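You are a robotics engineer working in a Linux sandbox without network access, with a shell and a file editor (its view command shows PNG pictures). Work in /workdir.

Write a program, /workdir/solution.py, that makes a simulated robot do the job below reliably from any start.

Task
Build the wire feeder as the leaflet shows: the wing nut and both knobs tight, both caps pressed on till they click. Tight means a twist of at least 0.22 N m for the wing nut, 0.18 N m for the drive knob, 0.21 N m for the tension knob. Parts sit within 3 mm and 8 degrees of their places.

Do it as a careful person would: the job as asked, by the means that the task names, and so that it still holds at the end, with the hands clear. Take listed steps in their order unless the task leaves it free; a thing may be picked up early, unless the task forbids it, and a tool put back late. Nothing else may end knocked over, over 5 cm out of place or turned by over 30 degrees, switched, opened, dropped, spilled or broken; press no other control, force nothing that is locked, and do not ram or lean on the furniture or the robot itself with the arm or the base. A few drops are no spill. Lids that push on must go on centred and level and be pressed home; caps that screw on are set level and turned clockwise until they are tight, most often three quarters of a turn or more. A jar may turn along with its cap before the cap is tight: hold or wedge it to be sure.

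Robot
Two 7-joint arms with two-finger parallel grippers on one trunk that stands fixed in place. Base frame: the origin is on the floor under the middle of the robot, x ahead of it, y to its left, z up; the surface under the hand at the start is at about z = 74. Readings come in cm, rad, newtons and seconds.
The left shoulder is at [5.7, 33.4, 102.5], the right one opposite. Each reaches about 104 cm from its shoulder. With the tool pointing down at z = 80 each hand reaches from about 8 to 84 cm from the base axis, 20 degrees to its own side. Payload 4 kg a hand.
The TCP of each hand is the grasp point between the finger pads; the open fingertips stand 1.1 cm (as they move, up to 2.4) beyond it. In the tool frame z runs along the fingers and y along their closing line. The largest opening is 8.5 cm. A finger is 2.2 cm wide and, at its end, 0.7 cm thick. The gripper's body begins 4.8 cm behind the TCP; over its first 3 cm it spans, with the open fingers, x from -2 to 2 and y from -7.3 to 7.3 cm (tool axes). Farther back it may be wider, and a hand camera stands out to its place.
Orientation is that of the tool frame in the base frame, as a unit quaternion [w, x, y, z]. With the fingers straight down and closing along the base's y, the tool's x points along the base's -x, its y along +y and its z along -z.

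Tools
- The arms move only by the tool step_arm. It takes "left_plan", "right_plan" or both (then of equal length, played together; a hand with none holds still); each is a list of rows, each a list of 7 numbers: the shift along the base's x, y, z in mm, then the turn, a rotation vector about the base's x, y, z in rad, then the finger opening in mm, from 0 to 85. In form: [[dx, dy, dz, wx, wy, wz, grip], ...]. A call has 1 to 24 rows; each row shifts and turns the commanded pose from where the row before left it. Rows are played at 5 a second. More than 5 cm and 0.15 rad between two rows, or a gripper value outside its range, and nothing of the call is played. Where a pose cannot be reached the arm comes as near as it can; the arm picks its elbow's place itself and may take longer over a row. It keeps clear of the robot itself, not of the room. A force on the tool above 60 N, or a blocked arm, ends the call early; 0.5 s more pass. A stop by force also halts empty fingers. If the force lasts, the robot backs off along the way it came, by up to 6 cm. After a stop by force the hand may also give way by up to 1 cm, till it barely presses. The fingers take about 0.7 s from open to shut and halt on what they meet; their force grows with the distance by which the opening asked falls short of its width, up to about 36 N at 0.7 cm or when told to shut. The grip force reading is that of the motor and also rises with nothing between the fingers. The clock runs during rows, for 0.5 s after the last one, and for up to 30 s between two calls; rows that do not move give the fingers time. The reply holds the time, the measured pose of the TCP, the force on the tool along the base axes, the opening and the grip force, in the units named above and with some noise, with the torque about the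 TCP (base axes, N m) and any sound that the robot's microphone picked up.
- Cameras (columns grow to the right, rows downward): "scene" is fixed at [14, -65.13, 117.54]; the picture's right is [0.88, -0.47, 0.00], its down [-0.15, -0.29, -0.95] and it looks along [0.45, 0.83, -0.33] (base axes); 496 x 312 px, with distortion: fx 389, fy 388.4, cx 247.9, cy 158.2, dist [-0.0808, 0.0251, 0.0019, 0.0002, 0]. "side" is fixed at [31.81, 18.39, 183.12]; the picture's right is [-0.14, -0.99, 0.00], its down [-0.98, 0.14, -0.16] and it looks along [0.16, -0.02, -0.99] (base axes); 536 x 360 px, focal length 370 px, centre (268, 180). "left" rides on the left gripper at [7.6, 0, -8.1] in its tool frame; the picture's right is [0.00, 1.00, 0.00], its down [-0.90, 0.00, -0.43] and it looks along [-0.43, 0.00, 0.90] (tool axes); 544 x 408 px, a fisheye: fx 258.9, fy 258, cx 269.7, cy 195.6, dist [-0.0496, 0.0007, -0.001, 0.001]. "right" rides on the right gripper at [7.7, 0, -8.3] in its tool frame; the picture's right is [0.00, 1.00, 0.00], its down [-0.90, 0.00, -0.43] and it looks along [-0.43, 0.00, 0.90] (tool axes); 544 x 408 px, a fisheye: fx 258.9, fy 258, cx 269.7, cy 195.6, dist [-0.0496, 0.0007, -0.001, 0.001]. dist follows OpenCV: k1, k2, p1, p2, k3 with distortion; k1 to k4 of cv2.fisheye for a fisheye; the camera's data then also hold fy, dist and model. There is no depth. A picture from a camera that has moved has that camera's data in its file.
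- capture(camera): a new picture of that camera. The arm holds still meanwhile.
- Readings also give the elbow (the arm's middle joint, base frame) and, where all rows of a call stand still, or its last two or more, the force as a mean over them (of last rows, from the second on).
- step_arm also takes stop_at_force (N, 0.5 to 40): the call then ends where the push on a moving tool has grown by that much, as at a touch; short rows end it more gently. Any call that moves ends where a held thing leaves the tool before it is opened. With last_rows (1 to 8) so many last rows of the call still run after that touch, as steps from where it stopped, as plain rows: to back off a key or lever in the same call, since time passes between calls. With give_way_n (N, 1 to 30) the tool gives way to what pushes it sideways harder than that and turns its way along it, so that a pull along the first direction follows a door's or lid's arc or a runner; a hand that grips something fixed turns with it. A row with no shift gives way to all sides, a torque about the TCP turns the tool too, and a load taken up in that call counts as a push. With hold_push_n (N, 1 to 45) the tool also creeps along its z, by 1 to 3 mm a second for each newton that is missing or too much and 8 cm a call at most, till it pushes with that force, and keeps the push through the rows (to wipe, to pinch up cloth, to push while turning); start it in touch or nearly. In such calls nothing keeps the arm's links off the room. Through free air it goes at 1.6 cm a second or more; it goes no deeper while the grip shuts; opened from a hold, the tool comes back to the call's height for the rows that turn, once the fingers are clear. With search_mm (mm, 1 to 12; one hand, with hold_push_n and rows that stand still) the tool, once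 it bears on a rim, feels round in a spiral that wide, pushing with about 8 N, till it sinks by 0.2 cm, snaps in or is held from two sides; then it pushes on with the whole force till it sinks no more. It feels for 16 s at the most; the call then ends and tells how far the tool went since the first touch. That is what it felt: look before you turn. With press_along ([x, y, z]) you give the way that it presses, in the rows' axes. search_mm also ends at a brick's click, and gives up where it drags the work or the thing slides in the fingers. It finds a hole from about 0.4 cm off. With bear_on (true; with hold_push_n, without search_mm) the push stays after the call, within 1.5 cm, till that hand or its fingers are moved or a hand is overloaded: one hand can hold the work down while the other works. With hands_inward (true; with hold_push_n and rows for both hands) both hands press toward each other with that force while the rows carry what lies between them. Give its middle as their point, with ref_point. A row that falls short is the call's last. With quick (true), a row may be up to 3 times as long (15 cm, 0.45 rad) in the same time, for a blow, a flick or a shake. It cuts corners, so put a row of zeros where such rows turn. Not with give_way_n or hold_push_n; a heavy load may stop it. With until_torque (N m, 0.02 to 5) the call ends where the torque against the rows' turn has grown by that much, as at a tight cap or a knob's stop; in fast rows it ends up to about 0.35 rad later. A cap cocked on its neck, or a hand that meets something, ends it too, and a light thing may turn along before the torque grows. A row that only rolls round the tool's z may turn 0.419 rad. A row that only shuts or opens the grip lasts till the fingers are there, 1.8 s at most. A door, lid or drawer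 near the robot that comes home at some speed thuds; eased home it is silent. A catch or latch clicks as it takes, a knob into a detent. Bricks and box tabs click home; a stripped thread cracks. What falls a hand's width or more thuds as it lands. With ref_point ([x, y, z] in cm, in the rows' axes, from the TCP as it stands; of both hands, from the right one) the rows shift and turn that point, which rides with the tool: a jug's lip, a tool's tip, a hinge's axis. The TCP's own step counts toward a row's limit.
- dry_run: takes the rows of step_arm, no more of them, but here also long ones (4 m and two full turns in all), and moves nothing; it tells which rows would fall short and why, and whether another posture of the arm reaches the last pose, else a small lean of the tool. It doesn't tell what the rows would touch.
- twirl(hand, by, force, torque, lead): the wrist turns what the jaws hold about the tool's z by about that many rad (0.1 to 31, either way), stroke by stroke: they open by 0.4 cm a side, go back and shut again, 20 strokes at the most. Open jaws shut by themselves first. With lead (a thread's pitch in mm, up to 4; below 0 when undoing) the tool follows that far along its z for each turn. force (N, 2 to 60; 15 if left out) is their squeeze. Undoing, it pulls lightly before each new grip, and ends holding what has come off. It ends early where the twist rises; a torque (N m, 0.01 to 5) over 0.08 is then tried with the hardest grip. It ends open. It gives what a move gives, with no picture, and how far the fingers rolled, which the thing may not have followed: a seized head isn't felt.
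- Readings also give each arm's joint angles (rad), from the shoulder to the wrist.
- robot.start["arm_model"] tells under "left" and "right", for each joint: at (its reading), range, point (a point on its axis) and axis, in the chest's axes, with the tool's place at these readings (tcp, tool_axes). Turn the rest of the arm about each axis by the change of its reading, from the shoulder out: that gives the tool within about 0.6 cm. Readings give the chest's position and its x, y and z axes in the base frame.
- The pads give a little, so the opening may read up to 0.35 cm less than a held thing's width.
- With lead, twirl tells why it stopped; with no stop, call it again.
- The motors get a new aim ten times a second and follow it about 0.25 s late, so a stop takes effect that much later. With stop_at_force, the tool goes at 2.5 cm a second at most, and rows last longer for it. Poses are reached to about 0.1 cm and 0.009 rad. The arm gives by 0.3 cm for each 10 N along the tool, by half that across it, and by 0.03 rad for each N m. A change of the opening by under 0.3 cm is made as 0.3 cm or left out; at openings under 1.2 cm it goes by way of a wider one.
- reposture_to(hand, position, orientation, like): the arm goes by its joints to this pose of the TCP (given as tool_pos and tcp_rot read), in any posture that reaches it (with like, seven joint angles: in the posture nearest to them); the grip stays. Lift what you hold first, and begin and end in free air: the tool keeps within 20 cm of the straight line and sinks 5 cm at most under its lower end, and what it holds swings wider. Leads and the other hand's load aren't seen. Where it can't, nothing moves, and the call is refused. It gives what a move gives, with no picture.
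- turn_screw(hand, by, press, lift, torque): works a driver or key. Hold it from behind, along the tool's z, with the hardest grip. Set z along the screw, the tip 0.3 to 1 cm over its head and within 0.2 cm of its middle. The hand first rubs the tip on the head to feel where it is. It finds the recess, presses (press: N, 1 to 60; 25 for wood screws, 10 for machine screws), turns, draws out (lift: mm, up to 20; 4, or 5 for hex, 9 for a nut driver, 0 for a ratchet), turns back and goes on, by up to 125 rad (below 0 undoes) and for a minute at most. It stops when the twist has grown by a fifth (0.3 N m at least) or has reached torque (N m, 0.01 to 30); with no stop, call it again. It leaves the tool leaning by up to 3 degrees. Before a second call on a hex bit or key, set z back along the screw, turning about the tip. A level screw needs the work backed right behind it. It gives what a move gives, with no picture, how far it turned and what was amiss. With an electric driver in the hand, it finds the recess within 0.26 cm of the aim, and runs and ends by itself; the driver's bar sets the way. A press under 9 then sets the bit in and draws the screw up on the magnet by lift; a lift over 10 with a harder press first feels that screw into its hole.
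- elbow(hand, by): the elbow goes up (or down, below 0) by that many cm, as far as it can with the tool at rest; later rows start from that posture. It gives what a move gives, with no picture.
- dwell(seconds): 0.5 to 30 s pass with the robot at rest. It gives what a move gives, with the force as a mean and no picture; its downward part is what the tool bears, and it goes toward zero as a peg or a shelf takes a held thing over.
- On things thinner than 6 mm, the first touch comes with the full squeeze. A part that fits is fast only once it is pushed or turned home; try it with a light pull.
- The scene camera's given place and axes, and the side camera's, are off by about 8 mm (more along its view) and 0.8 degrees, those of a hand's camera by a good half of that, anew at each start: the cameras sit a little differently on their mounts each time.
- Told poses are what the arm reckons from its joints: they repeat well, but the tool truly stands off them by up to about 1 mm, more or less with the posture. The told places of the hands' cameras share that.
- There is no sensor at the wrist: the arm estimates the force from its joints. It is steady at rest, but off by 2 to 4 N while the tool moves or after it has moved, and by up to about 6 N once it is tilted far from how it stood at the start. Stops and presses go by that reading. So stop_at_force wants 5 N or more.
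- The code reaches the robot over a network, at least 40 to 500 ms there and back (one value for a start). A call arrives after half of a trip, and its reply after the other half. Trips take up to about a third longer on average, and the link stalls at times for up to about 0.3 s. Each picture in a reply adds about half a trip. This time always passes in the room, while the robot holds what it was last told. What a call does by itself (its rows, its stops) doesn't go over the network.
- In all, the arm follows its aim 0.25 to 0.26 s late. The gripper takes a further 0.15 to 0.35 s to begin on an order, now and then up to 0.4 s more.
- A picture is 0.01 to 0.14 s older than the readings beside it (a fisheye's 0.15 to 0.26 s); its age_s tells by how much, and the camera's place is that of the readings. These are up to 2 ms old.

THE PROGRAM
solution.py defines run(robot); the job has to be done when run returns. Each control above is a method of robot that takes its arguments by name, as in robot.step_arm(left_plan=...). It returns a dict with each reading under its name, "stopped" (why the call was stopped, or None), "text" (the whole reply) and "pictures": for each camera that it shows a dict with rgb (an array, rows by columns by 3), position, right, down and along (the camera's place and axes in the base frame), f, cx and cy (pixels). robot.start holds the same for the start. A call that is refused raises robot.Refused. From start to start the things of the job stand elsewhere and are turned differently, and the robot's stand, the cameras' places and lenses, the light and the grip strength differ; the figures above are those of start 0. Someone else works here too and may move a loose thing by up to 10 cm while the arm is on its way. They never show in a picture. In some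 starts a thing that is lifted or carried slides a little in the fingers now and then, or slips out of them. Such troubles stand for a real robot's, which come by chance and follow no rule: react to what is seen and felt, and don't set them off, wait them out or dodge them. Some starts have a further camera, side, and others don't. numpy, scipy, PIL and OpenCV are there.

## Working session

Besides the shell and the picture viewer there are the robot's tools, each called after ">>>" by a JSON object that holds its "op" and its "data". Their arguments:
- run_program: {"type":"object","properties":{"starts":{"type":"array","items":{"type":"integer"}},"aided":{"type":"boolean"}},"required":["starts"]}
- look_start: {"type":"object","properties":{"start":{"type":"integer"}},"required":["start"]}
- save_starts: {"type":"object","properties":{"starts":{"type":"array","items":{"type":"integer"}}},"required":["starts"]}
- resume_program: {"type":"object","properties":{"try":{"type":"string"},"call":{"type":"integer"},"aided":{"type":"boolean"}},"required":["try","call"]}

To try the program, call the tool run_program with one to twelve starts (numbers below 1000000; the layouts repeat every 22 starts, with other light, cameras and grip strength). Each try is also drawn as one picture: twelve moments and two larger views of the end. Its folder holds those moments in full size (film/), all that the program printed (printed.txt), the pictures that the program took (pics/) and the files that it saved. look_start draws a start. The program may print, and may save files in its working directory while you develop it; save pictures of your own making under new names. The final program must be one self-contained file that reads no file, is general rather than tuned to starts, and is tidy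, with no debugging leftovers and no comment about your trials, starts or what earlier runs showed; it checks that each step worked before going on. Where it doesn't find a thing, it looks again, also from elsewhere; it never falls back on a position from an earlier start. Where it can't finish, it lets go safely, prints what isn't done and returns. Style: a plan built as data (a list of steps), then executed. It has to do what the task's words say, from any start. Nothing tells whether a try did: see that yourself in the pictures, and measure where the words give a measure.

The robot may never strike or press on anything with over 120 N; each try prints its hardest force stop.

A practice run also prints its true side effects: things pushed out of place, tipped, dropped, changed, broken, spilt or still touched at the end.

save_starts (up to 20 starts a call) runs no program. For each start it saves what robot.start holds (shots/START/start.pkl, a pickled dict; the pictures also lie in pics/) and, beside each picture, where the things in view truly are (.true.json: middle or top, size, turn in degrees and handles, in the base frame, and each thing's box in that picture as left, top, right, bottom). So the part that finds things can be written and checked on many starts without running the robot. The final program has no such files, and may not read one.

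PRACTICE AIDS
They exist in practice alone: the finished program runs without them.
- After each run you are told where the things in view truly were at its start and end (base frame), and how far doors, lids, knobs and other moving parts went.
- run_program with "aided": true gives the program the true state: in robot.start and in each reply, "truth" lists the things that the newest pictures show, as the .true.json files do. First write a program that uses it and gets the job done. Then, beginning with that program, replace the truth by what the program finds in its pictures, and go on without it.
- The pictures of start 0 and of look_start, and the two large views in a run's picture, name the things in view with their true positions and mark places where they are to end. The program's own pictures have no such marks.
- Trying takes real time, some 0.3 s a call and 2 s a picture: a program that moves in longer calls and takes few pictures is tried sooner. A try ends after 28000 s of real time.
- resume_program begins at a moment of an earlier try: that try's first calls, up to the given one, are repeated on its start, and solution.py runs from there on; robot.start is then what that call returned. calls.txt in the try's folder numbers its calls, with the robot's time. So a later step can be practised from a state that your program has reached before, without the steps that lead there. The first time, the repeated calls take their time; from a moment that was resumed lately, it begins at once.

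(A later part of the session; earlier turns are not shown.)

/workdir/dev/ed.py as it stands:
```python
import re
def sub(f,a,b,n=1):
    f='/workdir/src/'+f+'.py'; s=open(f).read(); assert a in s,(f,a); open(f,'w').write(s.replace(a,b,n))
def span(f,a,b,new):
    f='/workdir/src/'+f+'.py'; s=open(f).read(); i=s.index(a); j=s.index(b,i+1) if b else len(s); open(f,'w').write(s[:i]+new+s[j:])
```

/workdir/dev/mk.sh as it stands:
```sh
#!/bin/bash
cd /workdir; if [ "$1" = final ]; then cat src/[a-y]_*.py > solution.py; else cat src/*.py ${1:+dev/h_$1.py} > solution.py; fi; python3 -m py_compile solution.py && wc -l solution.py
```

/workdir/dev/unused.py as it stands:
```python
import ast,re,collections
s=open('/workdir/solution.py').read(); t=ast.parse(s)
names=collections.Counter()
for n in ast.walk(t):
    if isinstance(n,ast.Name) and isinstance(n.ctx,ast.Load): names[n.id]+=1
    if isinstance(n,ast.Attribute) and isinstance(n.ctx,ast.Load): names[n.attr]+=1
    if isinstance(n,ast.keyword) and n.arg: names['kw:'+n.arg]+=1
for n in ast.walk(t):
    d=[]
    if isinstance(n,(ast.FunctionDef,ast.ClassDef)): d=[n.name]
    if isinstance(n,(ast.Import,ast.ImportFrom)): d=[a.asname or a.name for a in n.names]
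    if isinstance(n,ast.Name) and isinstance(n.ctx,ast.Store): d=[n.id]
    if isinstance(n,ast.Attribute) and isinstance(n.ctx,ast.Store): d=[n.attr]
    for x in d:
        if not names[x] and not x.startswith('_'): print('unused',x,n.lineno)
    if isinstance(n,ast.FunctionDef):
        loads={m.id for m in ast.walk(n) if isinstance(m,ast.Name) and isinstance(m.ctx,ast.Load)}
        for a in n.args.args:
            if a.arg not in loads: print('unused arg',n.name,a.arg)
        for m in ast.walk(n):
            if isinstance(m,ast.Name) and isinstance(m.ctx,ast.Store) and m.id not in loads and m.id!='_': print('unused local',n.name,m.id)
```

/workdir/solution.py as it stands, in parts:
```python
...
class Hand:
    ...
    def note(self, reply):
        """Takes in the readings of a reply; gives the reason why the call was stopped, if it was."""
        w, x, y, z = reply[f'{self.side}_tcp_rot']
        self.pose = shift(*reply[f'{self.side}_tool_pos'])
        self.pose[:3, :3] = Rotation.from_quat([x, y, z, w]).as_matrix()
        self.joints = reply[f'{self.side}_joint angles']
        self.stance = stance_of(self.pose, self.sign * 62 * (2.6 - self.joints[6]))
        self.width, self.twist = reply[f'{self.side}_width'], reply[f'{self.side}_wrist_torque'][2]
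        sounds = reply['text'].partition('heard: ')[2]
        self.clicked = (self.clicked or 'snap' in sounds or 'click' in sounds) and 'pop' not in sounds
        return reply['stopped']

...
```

```bash
cd /workdir; dev/mk.sh final; awk 'length>120' solution.py; python3 dev/unused.py; grep -n -i -E "truth|debug|start ?[0-9]|trial|open\(|pickle|print" solution.py; cat src/b_shapes.py
```

```text
1872 solution.py
1850:                print(trouble)
1863:                print(trouble)
1870:            print('Not done:', ', '.join(step.part.name for step in PLAN[number:]))

# ---------------------------------------------------------------- shapes

def ring(radius, z, x=0.0, y=0.0):
    angle = np.radians(np.arange(0, 360, 12))
    return np.c_[x + radius * np.cos(angle), y + radius * np.sin(angle), np.full(len(angle), z)]


def turned(*profile, at=(0.0, 0.0)):
    """Corners of a solid of revolution; the profile lists (radius, height)."""
    return np.vstack([ring(radius, z, *at) for radius, z in profile])


def cylinder(radius, bottom, top, at=(0.0, 0.0)):
    return turned((radius, bottom), (radius, top), at=at)


def prism(outline, bottom, top):
    return np.array([(x, y, z) for z in (bottom, top) for x, y in outline], float)


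def box(xs, ys, zs):
    return prism([(x, y) for x in xs for y in ys], *zs)


def square(side, z):
    return np.array([(-1, -1, 0), (1, -1, 0), (1, 1, 0), (-1, 1, 0)]) * side / 2 + (0, 0, z)


class Shape:
    """Convex solids, each given by its corners, with loops (rims of holes) drawn on their faces.

    A loop runs anticlockwise when seen from outside.
    """

    def __init__(self, solids, loops=(), spacing=0.15):
        self.solids, self.loops, self.spacing = solids, loops, spacing
        self.corners = np.vstack(solids)
        self.middle = (self.corners.min(0) + self.corners.max(0)) / 2
        self.size = np.sort(np.ptp(self.corners, axis=0))[::-1]
        self.hulls = [ConvexHull(solid) for solid in solids]
        self.planes = [np.unique(hull.equations.round(6), axis=0) for hull in self.hulls]

    def contains(self, points):
        return np.any([(points @ p[:, :3].T + p[:, 3]).max(1) < -0.01 for p in self.planes], axis=0)

    def hides(self, points, eye, margin=-0.02):
        """Which points lie behind this shape, grown by the margin, as seen from the eye."""
        hidden = np.zeros(len(points), bool)
        for planes in self.planes:
            outside = points @ planes[:, :3].T + planes[:, 3] - margin
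            rate = (eye - points) @ planes[:, :3].T + 1e-12
            crossing = -outside / rate
            enter = np.where(rate < 0, crossing, 0).max(1).clip(0)
            hidden |= enter < np.where(rate > 0, crossing, 1).min(1).clip(None, 1)
        return hidden

    def along_lines(self, lines):
        samples = []
        for a, b, *normals in lines:
            count = max(1, round(length(b - a) / self.spacing))
            samples += [(a + (b - a) * (i + 0.5) / count, unit(b - a), *normals) for i in range(count)]
        return np.array(samples).reshape(-1, 4, 3)

    @cached_property
    def wires(self):
        """For each solid: points along its edges, with their directions and the normals of the two faces."""
        wires = []
        for hull in self.hulls:
            normals = hull.equations[:, :3]
            wires.append(self.along_lines([(*hull.points[np.delete(hull.simplices[i], k)], normals[i], normals[j])
                                           for i, others in enumerate(hull.neighbors) for k, j in enumerate(others)
                                           if i < j and normals[i] @ normals[j] < 0.9999]))
        return wires

    @cached_property
    def skins(self):
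        """For each solid: its corners and points along its edges."""
        return [np.vstack([solid, wire[:, 0]]) if len(solid) < 30 else solid
                for solid, wire in zip(self.solids, self.wires)]

    @cached_property
    def edges(self):
        """The wires that lie on the outside and the loops, with marks for sharp edges and for loops."""
        lines = []
        for loop in self.loops:
            normal = unit(np.cross(loop[1] - loop[0], loop[2] - loop[1]))
            lines += [(a, b, normal, normal) for a, b in zip(loop, np.roll(loop, 1, 0))]
        point, along, first, second = np.vstack([*self.wires, self.along_lines(lines)]).transpose(1, 0, 2)
        step, cosine = 0.05 * (first - second), (first * second).sum(1)
        flush = (self.contains(point + step) | self.contains(point - step)) & (cosine < 0.5)
        flush &= ~self.contains(point + 0.05 * (first + second))
        keep = ~flush & ~self.contains(point)
        return point[keep], along[keep], first[keep], second[keep], cosine[keep] < 0.75, cosine[keep] > 0.9999

    def outline(self, eye):
        """Points and directions of the edges that show from the eye, and which of them belong to loops."""
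        point, along, first, second, sharp, looped = self.edges
        sight = eye - point
        facing = (sight * first).sum(1) > 0, (sight * second).sum(1) > 0
        shown = np.flatnonzero(np.where(sharp | looped, facing[0] | facing[1], facing[0] != facing[1]))
        shown = shown[~self.hides(point[shown], eye)]
        return point[shown], along[shown], looped[shown]


ANY_WAY, ALONG_Y, ALONG_X = tuple(range(0, 360, 15)), (0, 180), (90, 270)     # yaws of the tool over a hold


@dataclass(frozen=True)
class Hold:
    """A place where the fingers may take a part."""
    width: float          # between the fingers
    tip: float            # height of the fingertips over what the part rests on
    yaws: tuple = ANY_WAY
    at: tuple = (0, 0)
    asides: tuple = (0,)  # how far the part may sit from the middle of the pads
    steep: float = 60     # the hand's pitch at which the pads' lower corners have come right under the place


@dataclass(eq=False)
class Part:
    """A part in its own frame: z runs up its bore from the face that it rests on."""
    name: str
    shape: Shape
    tint: tuple           # its colour: logarithms of red over green and of blue over green
    holds: list           # it is fitted by the first; the others serve to move it on the table
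    period: int           # it looks the same after this turn about z; 0 if it is round
    tumbles: tuple        # the other ways in which it can lie: its tilt, and its roll about its own z
    side_tint: tuple = None     # its colour as it lies on its side, if that is another one

    def resting(self, attitude):
        """The part, turned like this and set on a surface at height 0."""
        return shift(z=-self.foot(attitude)) @ attitude

    def tipped(self, tilt, roll):
        """The part at rest with its top tipped toward -x."""
        return self.resting(turn(y=-tilt) @ turn(z=roll))

    @cached_property
    def attitudes(self):
        """The ways in which it can lie on a level surface; upright comes first."""
        return [self.tipped(*tumble) for tumble in ((0, 0), *self.tumbles)]

    @cached_property
    def leanings(self):
        """The ways in which it can lean or lie on other things."""
        tilts = range(30, max(tilt for tilt, _ in self.tumbles), 30)
        leans = [(tilt, roll) for roll in range(0, self.period or 1, 90) for tilt in tilts
                 if all(length(np.subtract(tumble, (tilt, roll))) > 12 for tumble in self.tumbles)]
        return [self.tipped(*lean) for lean in leans] + [shift(z=height) for height in (0.8, 1.6, 2.4)]

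    def attitude_near(self, pose):
        return max(self.attitudes, key=lambda attitude: attitude[2, :3] @ pose[2, :3])

    def attitude_of(self, pose):
        """How the part lies at this pose, whatever its place and heading."""
        x, y = pose[:2, 2]
        yaw = heading(pose) if np.hypot(x, y) < 0.1 else np.degrees(np.arctan2(-y, -x))
        return self.resting(turn(z=-yaw) @ shift(*-pose[:3, 3]) @ pose)

    def foot(self, pose):
        return carried(pose, self.shape.corners)[:, 2].min()

    def middle(self, pose):
        return carried(pose, self.shape.middle)


def washer_shape(radius, height, bore, *more):
    loops = [ring(r, height) for r in (bore, *more)] + [ring(r, 0)[::-1] for r in (bore, *more)]
    return Shape([cylinder(radius, 0, height)], loops)


def knob_shape(stem, head, neck, height, bore):
    return Shape([cylinder(stem, 0, neck), cylinder(head, neck, height)], [ring(bore, height), ring(bore, 0)[::-1]])


def cap_shape(radius, height, bore):
    dome = turned((radius, 0), (radius, height - 0.35), (0.85 * radius, height - 0.17), (0.5 * radius, height - 0.04),
                  (0.1, height))
    return Shape([dome], [ring(bore, 0)[::-1]])


def guide_shape(*spout):
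    """A block with a round spout; its profile lists (radius, x)."""
    tube = carried(shift(z=1.6) @ turn(y=90), turned(*spout))
    return Shape([box((-1.1, 1.1), (-0.8, 0.8), (0, 2.6)), tube], [square(0.85, 0)[::-1]])


def wing_nut_shape():
    wing = prism([(0.7, 0.1), (0.8, 0.1), (1.8, 1.05), (1.8, 1.8), (1.6, 2.0), (1.3, 2.0), (0.7, 1.1)], -0.15, 0.15)
    wings = [carried(turn(z=angle) @ turn(x=90), wing) for angle in (90, -90)]
    return Shape([cylinder(0.8, 0, 1.1), *wings], [ring(0.43, 1.1), ring(0.43, 0)[::-1]], 0.1)


def arm_shape():
    """The origin lies in the hole for the stud; the hole for the pivot pin lies along -x."""
    bar = prism([(-9.8, -0.8), (-9.5, -1.1), (0.8, -1.1), (1.1, -0.8), (1.1, 0.8), (0.8, 1.1), (-9.5, 1.1),
                 (-9.8, 0.8)], 0, 1)
    tab = prism([(-6.7, -1.1), (-5.5, -3.8), (-4.9, -4.3), (-4.1, -4.3), (-3.5, -3.8), (-2.3, -1.1)], 0, 1)
    return Shape([bar, tab, cylinder(0.5, 1, 3, at=(-4.5, -3.3))], [ring(0.44, 1), ring(0.44, 1, x=-8.7)], 0.25)


def spool_shape():
    solids = [cylinder(5, 0, 0.4), cylinder(4.4, 0.4, 4), cylinder(5, 4, 4.4), cylinder(1.7, 4.4, 5.8)]
    return Shape(solids, [ring(4.2, 4.4), ring(2.2, 4.4), ring(0.85, 5.8)], 0.4)


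def roll_shape():
    return Shape([turned((1.48, 0), (1.48, 1.1), (1.42, 1.2))], [square(0.85, 1.2), square(0.85, 0)[::-1]], 0.1)


ON_EDGE = ((90, 0),)
CAP_TUMBLES = ((90, 0), (180, 0))
KNOB_TUMBLES = ((69, 0), (90, 0), (180, 0))
GUIDE_TUMBLES = ((90, 90), (90, -90), (180, 0))
NUT_TUMBLES = ((90, 0), (90, 19), (90, -19), (123, 0), (180, 0))

DISC = Part('brake disc', washer_shape(2.2, 1.0, 0.85), (0.34, -0.33), [Hold(4.4, 0.15)], 0, ON_EDGE)
SPOOL = Part('spool', spool_shape(), (0.04, -0.04), [Hold(3.4, 4.65)], 0, ON_EDGE, (0.3, -0.35))
WASHER = Part('spool washer', washer_shape(1.8, 1.0, 0.48), (-0.57, -0.43), [Hold(3.6, 0.15)], 0, ON_EDGE)
SPRING = Part('brake spring', washer_shape(0.86, 2.0, 0.67), (0.05, -0.08), [Hold(1.75, 0.5)], 0, ON_EDGE)
WING_NUT = Part('wing nut', wing_nut_shape(), (0.03, -0.06), [Hold(1.6, 0.3, ALONG_X)], 180, NUT_TUMBLES)
INLET = Part('inlet guide', guide_shape((0.3, -1.1), (0.75, -2.5)), (0.02, -0.07),
             [Hold(1.6, 1.0, ALONG_Y), Hold(3.6, 0.6, ALONG_X, (-0.7, 0))], 360, (*GUIDE_TUMBLES, (90, 180)))
OUTLET = Part('outlet guide', guide_shape((0.5, 1.1), (0.5, 2.1), (0.25, 2.9)), (0.2, -0.7),
              [Hold(1.6, 1.0, ALONG_Y), Hold(4.0, 0.6, ALONG_X, (0.9, 0))], 360, (*GUIDE_TUMBLES, (90, 0)))
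SPACER = Part('shaft spacer', washer_shape(1.1, 1.0, 0.66), (-0.19, 0.34), [Hold(2.2, 0.15)], 0, ON_EDGE)
ROLL = Part('drive roll', roll_shape(), (0.0, 0.0), [Hold(3.0, 0.15)], 90, ON_EDGE)
DRIVE_KNOB = Part('drive knob', knob_shape(0.72, 1.3, 1.4, 2.8, 0.37), (0.0, 0.0), [Hold(2.6, 1.3)], 0,
                  KNOB_TUMBLES, (0.18, -0.35))
ARM = Part('pressure arm', arm_shape(), (0.21, -1.0),
           [Hold(2.2, 0.15, ALONG_Y, (-0.5, 0)), Hold(2.2, 0.15, ALONG_Y, (-8.3, 0)),
            Hold(1.0, 1.3, at=(-4.5, -3.3))], 360, ((90, 90), (153, 90)))
ROLLER = Part('pressure roller', washer_shape(1.45, 1.2, 0.57, 1.19), (0.38, -0.1),
              [Hold(2.9, 0.15, asides=(0.7, -0.7))], 0, ON_EDGE)
PIVOT_CAP = Part('pivot cap', cap_shape(1.0, 1.55, 0.4), (-0.05, 0.05), [Hold(2.0, 0.15)], 0, CAP_TUMBLES)
ROLLER_CAP = Part('roller cap', cap_shape(0.85, 1.4, 0.5), (-0.74, 0.0), [Hold(1.7, 0.15)], 0, CAP_TUMBLES)
TENSION_KNOB = Part('tension knob', knob_shape(0.85, 1.6, 1.55, 3.0, 0.45), (0.9, -0.09), [Hold(3.2, 1.4)], 0,
                    KNOB_TUMBLES, (0.65, -0.4))
PARTS = (DISC, SPOOL, WASHER, SPRING, WING_NUT, INLET, OUTLET, SPACER, ROLL, DRIVE_KNOB, ARM, ROLLER, PIVOT_CAP,
         ROLLER_CAP, TENSION_KNOB)

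# The feeder's frame: the origin is in the middle of its top plate, and the wire runs along x.
SPINDLE, INLET_PEG, OUTLET_PEG = (-7.5, 0), (2.8, 0), (11.2, 0)
SHAFT, PIVOT_PIN, ROLLER_PIN, STUD = (7.0, -1.55), (2.8, 4.85), (7.0, 1.55), (11.5, 4.85)
TOP_PLATE = Shape([box((-13.78, 13.78), (-6.97, 6.97), (-0.01, 0))], spacing=0.7)
PINS = Shape([cylinder(0.77, 0, 6.7, SPINDLE), cylinder(0.39, 6.7, 11.2, SPINDLE), cylinder(0.6, 0, 1, SHAFT),
              cylinder(0.4, 1, 3.3, SHAFT), cylinder(0.4, 0, 1.9, PIVOT_PIN), cylinder(0.38, 0, 2.4, STUD),
              box((2.4, 3.2), (-0.4, 0.4), (0, 0.85)), box((10.8, 11.6), (-0.4, 0.4), (0, 0.85))], spacing=0.3)
HOUSING = Shape([box((-14, 14), (-7.2, 7.2), (-PLATE, -0.1))], spacing=1.0)


def fingertip(opening):
    """How far the fingertips stand beyond the TCP; they swing on links as they open."""
    return np.sqrt(5.71 ** 2 - (opening / 2 - 0.55) ** 2) - 3.25


@lru_cache(maxsize=None)
def finger_shape(opening):
    """Both fingers with their links, in the tool frame."""
    inner, tip = opening / 2, fingertip(opening)
    pad = np.vstack([box((-1.1, 1.1), (inner, inner + 0.75), (tip - 1, tip)),
                     box((-1.1, 1.1), (inner, inner + 1.4), (tip - 3.8, tip - 1))])
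    link = np.vstack([box((-1.4, 1.4), (inner, inner + 2.3), (tip - 4.6, tip - 3.8)),
                      box((-1.9, 1.9), (1, min(7.3, inner + 4.6)), (-7.5, -5.8))])
    return Shape([solid * (1, side, 1) for solid in (pad, link) for side in (1, -1)], spacing=0.4)


def pad_edges(opening):
    """Points and directions of those edges of the finger pads that stand out in a hand's picture."""
    inner, tip = opening / 2, fingertip(opening)
    path = np.array([(-1, inner, tip - 3.2), (-1, inner, tip), (1, inner, tip), (1, inner + 0.75, tip)])
    samples = [((a + (b - a) * part) * (1, side, 1), unit(b - a) * (1, side, 1))
               for side in (1, -1) for a, b in zip(path, path[1:]) for part in np.linspace(0.25, 0.75, 6)]
    return np.array(samples).transpose(1, 0, 2)


PALM = Shape([box((-2, 2), (-4.3, 4.3), (-10, -4.8))])
HAND = Shape([*PALM.solids, box((-4, 4), (-4, 4), (-31, -10)), box((-5.6, -2), (-3, 3), (-11.8, -8.2)),
              box((2, 9.6), (-1.6, 1.6), (-11.5, -7.5)), box((2, 7.6), (-4.5, 4.5), (-16, -13.8))], spacing=1.0)


@lru_cache(maxsize=None)
def hand_points(opening):
    """Points all over the hand, in the tool frame."""
    palm = [(x, y, -4.8) for x in np.linspace(-2, 2, 9) for y in np.linspace(-4, 4, 17)]
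    return np.vstack([*finger_shape(opening).skins, *HAND.skins, palm])
```

```bash
cd /workdir; cat src/c_vision.py
```

```text
# ---------------------------------------------------------------- vision

WOOD_TINT = np.array([0.18, -0.31])     # the table is the colour reference in every picture
FINGER_ROW = 225                        # the gripper fills the picture below this row
SLIDE, SPIN = (0, 1), (5,)              # freedoms of a fit


def nudge(change):
    return shift(*change[:3]) @ turn(*change[3:])


def nudged(pose, change, pivot):
    """The pose, moved by a shift and a turn (base axes) about the pivot."""
    return shift(*pivot) @ nudge(change) @ shift(*-pivot) @ pose


class View:
    """A picture of a hand's fisheye camera, with the tool's pose and opening at that moment."""

    def __init__(self, picture, tool, opening, mount):
        self.rgb, self.tool, self.opening = np.asarray(picture['rgb']), tool, opening
        self.focal, self.centre = np.array([picture['f'], picture['fy']]), np.array([picture['cx'], picture['cy']])
        self.dist = np.array(picture['dist'], float)
        axes = np.transpose([picture[key] for key in ('right', 'down', 'along')])
        self.told = shift(*picture['position'])
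        self.told[:3, :3] = Rotation.from_matrix(axes).as_matrix()
        self.bodies, self.plate, self.covered, self.foreign = (), None, None, None
        self.mounted(mount)

    def mounted(self, mount):
        """Corrects the told place of the camera by how it sits on its mount."""
        self.camera = self.told @ nudge(mount)
        self.eye = self.camera[:3, 3]
        return self

    def project(self, points):
        local = (np.asarray(points) - self.eye) @ self.camera[:3, :3]
        radius = length(local[..., :2]) + 1e-12
        angle = np.arctan2(radius, local[..., 2])
        bent = angle * np.polyval([*self.dist[::-1], 1], angle ** 2)
        return local[..., :2] * (bent / radius)[..., None] * self.focal + self.centre

    def back_project(self, pixel, z):
        flat = cv2.fisheye.undistortPoints(((pixel - self.centre) / self.focal)[None, None], np.eye(3), self.dist)
        ray = self.camera[:3, :3] @ [*flat[0, 0], 1]
        return self.eye + ray * (z - self.eye[2]) / min(ray[2], -0.01)

    def scale(self, point):
        """Pixels to a centimetre."""
        return self.focal[0] / length(point - self.eye)

    def in_frame(self, pixels, last_row=400):
        row = pixels[..., 1]
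        return (length(pixels - self.centre) < 0.98 * self.focal[0]) & (row > 3) & (row < last_row)

    @staticmethod
    def sample(image, pixels):
        pixels = pixels.astype(np.float32)
        return cv2.remap(image, pixels[..., 0], pixels[..., 1], cv2.INTER_LINEAR)

    @cached_property
    def tones(self):
        """For each pixel: its tint, and its brightness over the table's, as logarithms."""
        smooth = cv2.GaussianBlur(self.rgb.astype(np.float32), (0, 0), 0.8)
        red, green, blue = np.log(smooth + 6).transpose(2, 0, 1)
        tones = np.dstack([red - green, blue - green, green])
        wood = (length(tones[..., :2] - WOOD_TINT) < 0.2) & (green > 3.8) & (smooth[..., 0] < 245)
        if wood.sum() > 500:
            tones -= np.median(tones[wood], axis=0) - (*WOOD_TINT, 0)
        glaring = (smooth[..., 0] > 245) & (smooth[..., 2] < 238) & (tones[..., 1] < -0.08)
        tones[glaring, 0] = tones[glaring, 0].clip(WOOD_TINT[0])
        glaring &= smooth[..., 1] > 245
        tones[glaring, 1] = tones[glaring, 1].clip(None, WOOD_TINT[1])
        return tones

    @cached_property
    def things(self):
        """1 where the picture shows something other than bare table."""
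        differs = length((self.tones[..., :2] - WOOD_TINT) / (0.09, 0.14)) > 1
        return cv2.morphologyEx(differs.astype(np.uint8), cv2.MORPH_OPEN, np.ones((2, 2)))

    @cached_property
    def slopes(self):
        smooth = cv2.GaussianBlur(np.log(self.rgb.astype(np.float32) + 30), (0, 0), 0.7)
        red, green, blue = smooth.transpose(2, 0, 1)
        mixed = np.dstack([smooth.mean(2), 1.5 * (red - green), 1.5 * (blue - green)])
        return [cv2.Sobel(mixed, cv2.CV_32F, *order, scale=1 / 8) for order in ((1, 0), (0, 1))]

    @cached_property
    def light(self):
        return (self.rgb.astype(np.float32) / 255) ** 2.2

    def pixels_and_normals(self, pose, point, along):
        pixel = self.project(carried(pose, point))
        return pixel, unit(self.project(carried(pose, point + 0.01 * along)) - pixel)[:, ::-1] * (1, -1)

    def edges_of(self, shape, pose, others=()):
        """The shape's edge points that show, with their pixels, their normals in the picture and their loop marks."""
        point, along, looped = shape.outline(carried(inverse(pose), self.eye))
        pixel, normal = self.pixels_and_normals(pose, point, along)
        point, shown = carried(pose, point), self.in_frame(pixel)
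        for other, place in [(finger_shape(round(self.opening, 1)), self.tool), (PALM, self.tool), *others]:
            back = inverse(place)
            shown &= ~other.hides(carried(back, point), carried(back, self.eye), 0.1)
        return point[shown], pixel[shown], normal[shown], looped[shown]

    def edge_strength(self, pixel, normal, offsets=np.zeros((1, 2))):
        """How clearly, from 0 to 1, each of these edge points shows in the picture at each offset."""
        dx, dy = (self.sample(slope, pixel + offsets[:, None]) for slope in self.slopes)
        nx, ny = normal[:, :1], normal[:, 1:]
        across = (length(dx * nx + dy * ny) - length(dy * nx - dx * ny)).clip(0)
        return across / (across + 0.035)

    def clarity(self, shape, pose, others=()):
        """From 0 to 1: how clearly the picture shows those of the shape's edges that are in view."""
        _, pixel, normal, _ = self.edges_of(shape, pose, others)
        return self.edge_strength(pixel, normal).sum() / max(len(pixel), 10) if len(pixel) else 0.0

    def nearest_edges(self, pixel, normal, reach):
        """Where the picture's edges cross these normals, and which ones were found."""
        steps = np.arange(-reach - 1.5, reach + 1.51, 0.25)
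        line = pixel[:, None] + normal[:, None] * steps[:, None]
        tangent = normal[:, None, ::-1] * (1, -1)
        profile = sum(self.sample(self.light, line + side * tangent) for side in (-0.7, 0, 0.7)) / 3
        slope = length(gaussian_filter1d(profile, 2.5, axis=1, order=1)) * 4
        left, middle, right = slope[:, 5:-7], slope[:, 6:-6], slope[:, 7:-5]
        peaks = (middle >= left) & (middle > right)
        best = (peaks * middle / (1 + (steps[6:-6] / reach) ** 2)).argmax(1)
        left, middle, right, found = (a[np.arange(len(pixel)), best] for a in (left, middle, right, peaks))
        offset = steps[6:-6][best] + 0.125 * ((left - right) / (left - 2 * middle + right - 1e-9)).clip(-1, 1)
        return pixel + normal * offset[:, None], found & (middle > 0.03 * profile.mean((1, 2)) + 0.002)

    def fit(self, shape, pose, freedoms, others=(), reaches=(3, 2, 1.5, 1.5), stiffness=0.3):
        """Moves the shape by these freedoms till its edges lie on the picture's."""
        basis = np.eye(6)[list(freedoms)] * (1, 1, 1, 20, 20, 20)
        start, total = pose, np.zeros(len(basis))
        pivot = carried(pose, shape.middle)
        for reach in reaches:
            point, pixel, normal, _ = self.edges_of(shape, pose, others)
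            if len(point) < 8:
                break
            target, found = self.nearest_edges(pixel, normal, reach)
            error = ((target - pixel) * normal).sum(1)
            moved = [self.project(carried(nudged(np.eye(4), 0.01 * row, pivot), point)) for row in basis]
            rates = np.transpose([((m - pixel) * normal).sum(1) / 0.01 for m in moved])
            step = np.zeros(len(basis))
            for _ in range(6):
                weight = found / (1 + ((error - rates @ step) / (0.3 * reach)) ** 2)
                step = np.linalg.solve(rates.T * weight @ rates + stiffness * np.eye(len(basis)),
                                       rates.T * weight @ error - stiffness * total)
            total += step
            pose = nudged(start, total @ basis, pivot)
        return pose

    def silhouette(self, shape, pose):
        mask = np.zeros(self.rgb.shape[:2], np.uint8)
        for skin in shape.skins:
            hull = cv2.convexHull((self.project(carried(pose, skin)) * 16).astype(np.int32))
            cv2.fillConvexPoly(mask, hull, 1, shift=4)
        return mask

    def likeness(self, part, pose, others=()):
        """From 0 to 1: how well the part's edges and colour agree with the picture."""
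        _, pixel, normal, looped = self.edges_of(part.shape, pose, others)
        inside = self.silhouette(part.shape, pose)
        for other, place in [(finger_shape(round(self.opening, 1)), self.tool), *others]:
            inside &= 1 - self.silhouette(other, place)
        inside = cv2.erode(inside, np.ones((3, 3))) > 0
        if len(pixel) < 8 or inside.sum() < 8:
            return 0.0
        strength = self.edge_strength(pixel, normal)[0]
        clarity = np.sqrt(strength.mean() * strength[looped if looped.sum() > 8 else slice(None)].mean())
        return clarity * tint_match(part, self.tones[inside][:, :2].mean(0), pose[2, 2] < 0.9)

    def stands_out(self, part, pose):
        """From 0 to 1: how well the part fills a patch of something foreign that has bare ground round it."""
        inside = self.silhouette(part.shape, pose) > 0
        if not inside.any():
            return 0.0
        gap = depth_in(~inside)
        around = (gap > 1.5) & (gap < 2.5 + 0.4 * self.scale(pose[:3, 3]))
        filled, crowded = (self.foreign[area].sum() / max((~self.covered[area]).sum(), 0.5 * area.sum(), 1)
                           for area in (inside, around))
        return np.sqrt(filled) * (1 - crowded)

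    def search(self, shape, poses, radius, others=(), keep=3):
        """Slides the shape over the picture from each pose; gives the likeliest poses."""
        results = []
        for pose in poses:
            _, pixel, normal, _ = self.edges_of(shape, pose, others)
            if len(pixel) < 8:
                continue
            middle = carried(pose, shape.middle)
            reach = radius * self.scale(middle)
            steps = np.linspace(-reach, reach, 2 * min(13, int(reach / 1.2) + 1) + 1)
            offsets = np.dstack(np.meshgrid(steps, steps)).reshape(-1, 2)
            every = len(pixel) // 60 + 1
            strength = self.edge_strength(pixel[::every], normal[::every], offsets).mean(1)
            moved = self.back_project(self.project(middle) + offsets[strength.argmax()], middle[2])
            results.append((strength.max(), shift(*moved - middle) @ pose))
        return [pose for _, pose in sorted(results, key=lambda result: -result[0])[:keep]]

    def covered_by(self, bodies):
        """Where these bodies or the fingers are, or nearly."""
        masks = [self.silhouette(*body) for body in [(finger_shape(round(self.opening, 1)), self.tool), *bodies]]
        return cv2.dilate(np.max(masks, axis=0), np.ones((7, 7))) > 0

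    def among(self, feeder, bodies):
        """Tells the view where the feeder and the known bodies are. Whatever else shows on the table or on the
        top plate is foreign."""
        self.bodies = [(HOUSING, feeder), *bodies]
        self.plate = cv2.erode(self.silhouette(TOP_PLATE, feeder), np.ones((5, 5))) > 0
        self.covered = self.covered_by(bodies) | self.covered_by(self.bodies[:1]) & ~self.plate
        self.foreign = (self.things > 0) & ~self.covered
        free = self.plate & ~self.covered
        if free.any():
            tones = self.tones - np.median(self.tones[free], axis=0)
            marked = (length(tones[..., :2]) > 0.1) | (abs(tones[..., 2]) > 0.35)
            marked |= np.hypot(*map(length, self.slopes)) > 0.03
            self.foreign[free] = without_holes(marked & self.plate, 4 * self.scale(feeder[:3, 3]) ** 2)[free]
        return self

    def shows(self, point):
        """Whether the point is in the picture and not behind a known body."""
        return self.in_frame(self.project(point), FINGER_ROW) and not any(
            shape.hides(*carried(inverse(place), [[point], [self.eye]]), 0.3)[0] for shape, place in self.bodies)

    def screens(self, part, pose, radius=0.0):
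        """The known bodies that may hide some of the part, if it is within the radius of this pose."""
        sight, reach = np.array([part.middle(pose), self.eye]), part.shape.size[0] / 2 + radius
        taller = [(shape, place, carried(inverse(place), sight)) for shape, place in self.bodies
                  if carried(place, shape.corners)[:, 2].max() > part.foot(pose) + 0.3]
        return [(shape, place) for shape, place, (middle, eye) in taller if shape.hides(middle[None], eye, reach)[0]]

    def score(self, part, pose):
        return self.likeness(part, pose, self.screens(part, pose)) * self.stands_out(part, pose)

    def match(self, part, spot, attitude, radius):
        """The best score and pose for the part lying near the spot in this attitude, turned any way."""
        period = part.period if abs(attitude[2, 2]) > 0.99 else 360
        level = shift(z=ground_under(spot)) @ attitude
        spot = self.back_project(self.project(spot), part.middle(level)[2])
        poses = [turn(z=yaw) @ level for yaw in np.arange(0, period or 1, min(15, 80 / part.shape.size[0]))]
        poses = [shift(*spot - part.middle(pose)) @ pose for pose in poses]
        others = self.screens(part, poses[0], radius)
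        fits = [self.fit(part.shape, pose, SLIDE + SPIN if period else SLIDE, others)
                for pose in self.search(part.shape, poses, radius, others)]
        return best_of((self.score(part, pose), pose) for pose in fits)

    def patches(self):
        return (without_holes(self.foreign, 120) & ~self.covered).astype(np.uint8)

    def sighting(self, pixel, inside):
        """The view, and the place, area and tint of the patch that it shows at this pixel."""
        spot = self.back_project(np.array(pixel, float), TABLE + 1 + PLATE * self.plate[int(pixel[1]), int(pixel[0])])
        return self, spot, inside.sum() / self.scale(spot) ** 2, self.tones[inside & self.foreign][:, :2].mean(0)

    def blobs(self):
        """A sighting of each patch that has bare ground all round it."""
        count, labels, stats, middles = cv2.connectedComponentsWithStats(self.patches())
        for label in range(1, count):
            if 30 < stats[label, cv2.CC_STAT_AREA] < 20000 and self.foreign[labels == label].any():
                if self.in_frame(np.argwhere(labels == label)[:, ::-1], 300).all():
                    yield self.sighting(middles[label], labels == label)

    def bulges(self):
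        """A sighting of each bulge of a patch: that is how a part shows that touches something else."""
        depth = cv2.GaussianBlur(depth_in(self.patches()), (0, 0), 1)
        for row, column in np.argwhere((depth == cv2.dilate(depth, np.ones((9, 9)))) & (depth > 3)).tolist():
            inside = cv2.circle(np.zeros_like(self.things), (column, row), int(depth[row, column] + 1), 1, -1) > 0
            if self.in_frame(np.array([column, row]), 300) and self.foreign[inside].any():
                yield self.sighting((column, row), inside)


def depth_in(mask):
    """For each pixel: how far it lies within the mask."""
    return cv2.distanceTransform(mask.astype(np.uint8), cv2.DIST_L2, 5)


def without_holes(mask, area):
    """The mask with its cracks closed and its holes up to this area filled."""
    closed = cv2.morphologyEx(mask.astype(np.uint8), cv2.MORPH_CLOSE, np.ones((3, 3)))
    _, labels, stats, _ = cv2.connectedComponentsWithStats(1 - closed, connectivity=4)
    return (closed > 0) | (stats[labels, cv2.CC_STAT_AREA] < area)


def ground_under(point):
    return TABLE + PLATE * (point[2] > TABLE + PLATE + 0.3)


def best_of(results):
    return max(results, key=lambda result: result[0], default=(0.0, None))


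def tint_match(part, tint, tipped):
    """From 0 to 1: whether this tint may be the part's, which glare can pale."""
    own = np.array([part.tint, tipped and part.side_tint or part.tint])
    strength = np.clip(own @ tint / (length(own) ** 2 + 1e-6), 0.55, 1.25)
    return np.exp(-(length(tint - strength[:, None] * own) / (0.2 + 0.1 * length(own))) ** 4).max()


def calibrate(views, feeder):
    """Finds how the camera sits on its mount, and the feeder's pose, from the top plate and the finger pads."""
    values = np.zeros(10)
    spread = np.array([0.3, 0.3, 0.4, 0.3, 0.3, 0.3, 1, 1, 0.02, 2])

    def placed(values):
        return feeder @ shift(*values[6:9]) @ turn(z=values[9])

    def errors(values):
        pose, misses = placed(values), []
        for view, on_plate, point, target, normal in matches:
            pixel = view.mounted(values[:6]).project(carried(pose if on_plate else view.tool, point))
            misses.append(((pixel - target) * normal).sum(1))
        misses = np.concatenate(misses) / (0.3 * reach)
        return np.r_[np.sign(misses) * np.sqrt(np.log1p(misses ** 2)), values / spread]

    for stage, reach in enumerate((14, 8, 4, 3, 2, 1.5)):
        matches, pose = [], placed(values)
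        for view in views:
            view.mounted(values[:6])
            point, pixel, normal, _ = view.edges_of(TOP_PLATE, pose, [(PINS, pose)])
            seen = [(True, carried(inverse(pose), point), pixel, normal, reach)]
            if stage > 2:
                point, along = pad_edges(view.opening)
                seen.append((False, point, *view.pixels_and_normals(view.tool, point, along), 1.5 * reach))
            for on_plate, point, pixel, normal, within in seen:
                if len(point):
                    target, found = view.nearest_edges(pixel, normal, within)
                    matches.append((view, on_plate, point[found], target[found], normal[found]))
        values = least_squares(errors, values, x_scale=spread, ftol=1e-4).x
    return values[:6], placed(values), np.median(np.abs(errors(values)))
```

```bash
cd /workdir; cat src/d_bench.py
```

```text
# ---------------------------------------------------------------- the bench

CELL = 0.3            # of the map of the table
SURE = 0.3            # the least score at which a part counts as seen


def settled(part, pose):
    """The pose at which the part comes to rest on the table, as it tips about its lowest corner."""
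    attitude = part.attitude_near(pose)
    level = turn(z=heading(pose @ inverse(attitude))) @ attitude
    corner = part.shape.corners[carried(pose, part.shape.corners)[:, 2].argmin()]
    return shift(*(carried(pose, corner) - carried(level, corner))[:2], TABLE) @ level


def seated(step, view, feeder, others=()):
    """The best score and pose for the step's part on its pin."""
    poses = [feeder @ step.pose @ shift(z=z) @ turn(z=yaw) for z in np.arange(-0.1, step.loose + 0.35, 0.15)
             for yaw in (range(0, 180, 6) if step.part is WING_NUT else (0,))]
    return best_of((view.likeness(step.part, pose, others), pose) for pose in poses)


class Bench:
    """What is known of the table: the feeder, the loose and the fitted parts, and where it is bare."""

    def __init__(self):
        x, y = np.meshgrid(np.arange(12, 110, CELL), np.arange(-70, 70, CELL), indexing='ij')
        self.cells = np.dstack([x, y, np.full_like(x, TABLE)])
        self.bare, self.once_bare = np.zeros((2, *x.shape), bool)
        self.gap = np.zeros(x.shape, np.float32)     # distance to what is neither bare nor known; below 0 within it
        self.front = 0.0                             # x of the table's near edge
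        self.feeder = None
        self.loose, self.fitted = {}, {}
        self.met = set()                             # the parts that have been on the map
        self.doubts = Counter()                      # 1 for a part that may have tumbled, 2 if it may be anywhere
        self.misses = []                             # parts, and poses at which they could not be had

    def attitudes(self, part):
        """The ways in which the part may lie, each with a weight. The wing nut is the one that comes lying down."""
        level = part.attitudes if self.doubts[part] or part is WING_NUT else part.attitudes[:1]
        leaning = part.leanings if self.doubts[part] > 1 else []
        return [(1.0, attitude) for attitude in level] + [(0.8, attitude) for attitude in leaning]

    def trust(self, part, pose):
        """Less than 1 if the part could not be had at this place before, and still less if it was to lie like this."""
        near = [other for missed, other in self.misses if missed is part and length((other - pose)[:2, 3]) < 2.5]
        return np.prod([0.65 if other[2, :3] @ pose[2, :3] > 0.9 else 0.85 for other in near])

    def cell_of(self, points):
        """Column and row in the map."""
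        cell = (points[..., 1::-1] - self.cells[0, 0, 1::-1]) / CELL
        return cell.round().astype(np.int32).clip(0, np.array(self.bare.shape[::-1], np.int32) - 1)

    def taken(self, part, point):
        """Whether something else stood at this point while the part was elsewhere."""
        column, row = self.cell_of(point)
        return part in self.met and self.doubts[part] < 5 and not self.once_bare[row, column]

    def assembly(self, without=()):
        """Shapes and poses of the pins and of the fitted parts but those named."""
        fitted = [(part.shape, self.feeder @ seat) for part, seat in self.fitted.items() if part not in without]
        return [(PINS, self.feeder), *fitted]

    def bodies(self, without=()):
        """Shapes and poses of the housing, the pins and all parts but those named."""
        loose = [(part.shape, pose) for part, pose in self.loose.items() if part not in without]
        return [] if self.feeder is None else [(HOUSING, self.feeder), *self.assembly(without), *loose]

    def explain(self, view, without=()):
        return view.among(self.feeder, self.bodies(without)[1:])

    def feeder_in(self, view, others=()):
        """The feeder's pose as this view shows it; it creeps a little as it is worked on."""
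        others = [*self.assembly(), *others]
        pose = view.fit(TOP_PLATE, self.feeder, SLIDE + SPIN, others, reaches=(6, 3, 2, 1.5), stiffness=100)
        if view.clarity(TOP_PLATE, pose, others) < 0.45:
            raise Trouble('the feeder is not where it was')
        change = np.r_[(pose - self.feeder)[:3, 3], 0, 0, wrapped(heading(pose) - heading(self.feeder))]
        self.feeder = nudged(self.feeder, change / 2, self.feeder[:3, 3])
        return pose

    def find_feeder(self, views):
        """The rough pose of the top plate, which may be off by half a turn; None if it does not show."""
        votes = np.zeros(self.bare.shape)
        for view in views:
            pixel = view.project(self.cells + (0, 0, PLATE))
            tones = view.sample(view.tones, pixel)
            pale = (length(tones[..., :2]) < 0.17) & (tones[..., 2] > -0.25)
            votes += view.in_frame(pixel, FINGER_ROW) * np.where(pale, 1, -1)
        plate = cv2.morphologyEx((votes > 0).astype(np.uint8), cv2.MORPH_OPEN, np.ones((7, 7)))
        found = []
        for contour in cv2.findContours(plate, cv2.RETR_EXTERNAL, cv2.CHAIN_APPROX_SIMPLE)[0]:
            corners = cv2.boxPoints(cv2.minAreaRect(contour))[:, ::-1] * CELL + self.cells[0, 0, :2]
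            short, long = sorted(np.diff(corners[:3], axis=0), key=length)
            pose = shift(*corners.mean(0), TABLE + PLATE) @ turn(z=np.degrees(np.arctan2(long[1], long[0])))
            found.append((4 - length([length(long), length(short)] - TOP_PLATE.size[:2]), pose))
        margin, pose = best_of(found)
        return pose if margin > 0 else None

    def follow_feeder(self, views):
        """Finds the feeder again, wherever it has been pushed."""
        rough, found = self.find_feeder(views), []
        if rough is not None and abs(wrapped(heading(rough) - heading(self.feeder))) > 90:
            rough = rough @ turn(z=180)
        for pose in [self.feeder] if rough is None else [self.feeder, shift(z=(self.feeder - rough)[2, 3]) @ rough]:
            for view in 2 * views:
                pose = view.fit(TOP_PLATE, pose, SLIDE + SPIN, self.assembly(), reaches=(6, 3, 2), stiffness=3000)
            found.append((sum(view.clarity(TOP_PLATE, pose) for view in views), pose))
        self.feeder = best_of(found)[1]

    def check_pin(self, step, views, least):
        """Notes the step's part as fitted if the nearest views show it on its pin with this score."""
        seat = self.feeder @ step.pose
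        views = [view for view in views if view.in_frame(view.project(seat[:3, 3]), FINGER_ROW)]
        nearest = sorted(views, key=lambda view: length(view.eye - seat[:3, 3]))[:5]
        score = np.median([seated(step, view, self.feeder)[0] for view in nearest] or 0)
        if score * self.trust(step.part, seat) > least:
            self.loose.pop(step.part, None)
            self.fitted.setdefault(step.part, step.pose)

    def map(self, views, centre=None, radius=16):
        """Notes where these views show bare table and where something unknown."""
        area = np.ones_like(self.bare) if centre is None else length(self.cells[..., :2] - centre[:2]) < radius
        cells = self.cells[area]
        seen, bare = np.zeros((2, len(cells)), bool)
        for view in views:
            known = view.covered_by(self.bodies())
            pixel = view.project(cells)
            valid = view.in_frame(pixel, FINGER_ROW)
            column, row = pixel[valid].round().astype(int).T
            seen[valid] |= ~known[row, column]
            bare[valid] |= view.things[row, column] == 0
        self.bare[area] = bare | (self.bare[area] & ~seen)
        covered = np.zeros(self.bare.shape, np.uint8)
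        for shape, pose in self.bodies():
            for solid in shape.solids:
                cv2.fillConvexPoly(covered, cv2.convexHull(self.cell_of(carried(pose, solid))), 1)
        self.bare |= cv2.dilate(covered, np.ones((5, 5))) > 0
        first = cv2.morphologyEx(self.bare.astype(np.uint8), cv2.MORPH_OPEN, np.ones((9, 9))).argmax(0)
        self.front = self.cells[int(np.median(first)), 0, 0]
        floor = np.arange(len(self.bare))[:, None] < np.minimum(first, np.median(first) + 10)
        other = cv2.morphologyEx((~self.bare & ~floor).astype(np.uint8), cv2.MORPH_OPEN, np.ones((3, 3)))
        self.gap = CELL * (depth_in(1 - other) - depth_in(other))
        self.once_bare |= (self.gap > 1.2) & ~floor
        self.met |= set(self.loose)

    def sight(self, views):
        """Finds the loose parts anew in these views: first those that stand free and upright, then the rest."""
        self.loose = {}
        for doubt, kinds in ((0, [View.blobs]), (np.inf, [View.blobs, View.bulges])):
            parts = [part for part in PARTS if self.doubts[part] <= doubt and part not in self.fitted | self.loose]
            if parts:
                sightings = [found for view in map(self.explain, views) for kind in kinds for found in kind(view)]
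                self.loose |= self.tell_apart(parts, sightings, views)

    def tell_apart(self, parts, sightings, views):
        """Gives the poses of those of the parts that are among the sightings."""
        patches = []
        for sighting in sorted(sightings, key=lambda sighting: -sighting[0].scale(sighting[1])):
            near = [patch for patch in patches if length(patch[0][1] - sighting[1]) < 1.2 + 0.3 * np.sqrt(patch[0][2])]
            if near:
                near[0].append(sighting)
            else:
                patches.append([sighting])
        results = [[self.recognise(part, patch, views) for patch in patches] for part in parts]
        scores = np.array([[score for score, _ in row] for row in results])
        return {parts[i]: results[i][j][1] for i, j in zip(*linear_sum_assignment(-scores)) if scores[i, j]}

    def recognise(self, part, patch, views):
        """The best score and pose for the part as the thing that these sightings show."""
        doubt, spot = self.doubts[part], patch[0][1]
        areas = np.array([0.08 if doubt > 1 else 0.2, 2]) * part.shape.size[:2].prod()
        alike = {view: spot for view, spot, area, tint in patch[::-1]
                 if areas[0] < area < areas[1] and tint_match(part, tint, doubt > 0) > 0.15}
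        if not alike or ground_under(spot) > TABLE and not doubt or self.taken(part, spot):
            return 0.0, None
        first, *others = [*reversed(alike), *sorted(views, key=lambda view: length(view.eye - spot))]
        others = [view for view in dict.fromkeys(others) if view is not first and (view in alike or view.shows(spot))]
        results = [(weight, *self.agreed(part, attitude, first, alike[first], others[:3]))
                   for weight, attitude in self.attitudes(part)]
        return best_of((weight * score * self.trust(part, pose), pose) for weight, score, pose in results
                       if weight * score > 0.8 * SURE and not self.taken(part, part.middle(pose)))

    @staticmethod
    def agreed(part, attitude, view, spot, others):
        """Score and pose of the part in this attitude from one view, checked in the others."""
        score, pose = view.match(part, spot, attitude, 0.8 + 0.15 * part.shape.size[0])
        if score < 0.5 * SURE or not others:
            return 0.8 * score, pose
        scores = []
        for other in others:
            again = other.fit(part.shape, pose, SLIDE, other.screens(part, pose), reaches=(4, 2, 1.5))
            scores.append(other.score(part, again) / (1 + (length(again[:3, 3] - pose[:3, 3]) / 0.5) ** 2))
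        return (score + np.mean(scores)) / 2, pose

    def columns(self, without):
        """Each known solid as an upright column: its middle, radius, side planes and top."""
        for shape, pose in self.bodies(without):
            for solid in shape.solids:
                points = carried(pose, solid)
                outline, top = points[:, :2], points[:, 2].max()
                yield outline.mean(0), length(outline - outline.mean(0)).max(), ConvexHull(outline).equations, top


class Room:
    """A snapshot of the bench that tells how near points come to the things on it."""

    def __init__(self, bench, without=()):
        self.bench, self.columns = bench, list(bench.columns(without))

    def neighbours(self, points, within):
        """For each thing: the points' level distances from it and their heights over it."""
        cell = self.bench.cell_of(points)
        gap = self.bench.gap[cell[:, 1], cell[:, 0]]
        yield gap, points[:, 2] - TABLE - np.clip(3.5 - 2.2 * gap, 3.5, 15)      # the wider, the taller it may be
        low, high = points[:, :2].min(0) - within, points[:, :2].max(0) + within
        for middle, radius, sides, top in self.columns:
            if (middle + radius > low).all() and (middle - radius < high).all():
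                near = points[length(points[:, :2] - middle) < radius + within]
                yield (near[:, :2] @ sides[:, :2].T + sides[:, 2]).max(1), near[:, 2] - top

    def clearance(self, points, enough):
        """The least level distance to anything that is as high as the points."""
        if points[:, 2].min() < TABLE:
            return -1.0
        return min(distance[height < 0.1].min(initial=enough) for distance, height in self.neighbours(points, enough))

    def lift(self, points, margin):
        """How far the points have to rise to pass over everything with this margin."""
        heights = [height[distance < margin] for distance, height in self.neighbours(points, margin)]
        return margin - np.concatenate([*heights, points[:, 2] - TABLE]).min()
```

```bash
cd /workdir; python3 - <<'EOF'
exec(open('dev/ed.py').read())
sub('e_hand', "sounds = reply['text'].partition('heard: ')[2]", "sounds = reply['text'].partition('heard: ')[2].split('\\n')[0]")
EOF
dev/mk.sh final; grep -n "sounds" solution.py; awk 'length>120' solution.py; md5sum solution.py; cp solution.py dev/final_v1.py
```

```text
1872 solution.py
986:        sounds = reply['text'].partition('heard: ')[2].split('\n')[0]
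987:        self.clicked = (self.clicked or 'snap' in sounds or 'click' in sounds) and 'pop' not in sounds
f551ef03ec12bf97196191ae0a4addee  solution.py
```

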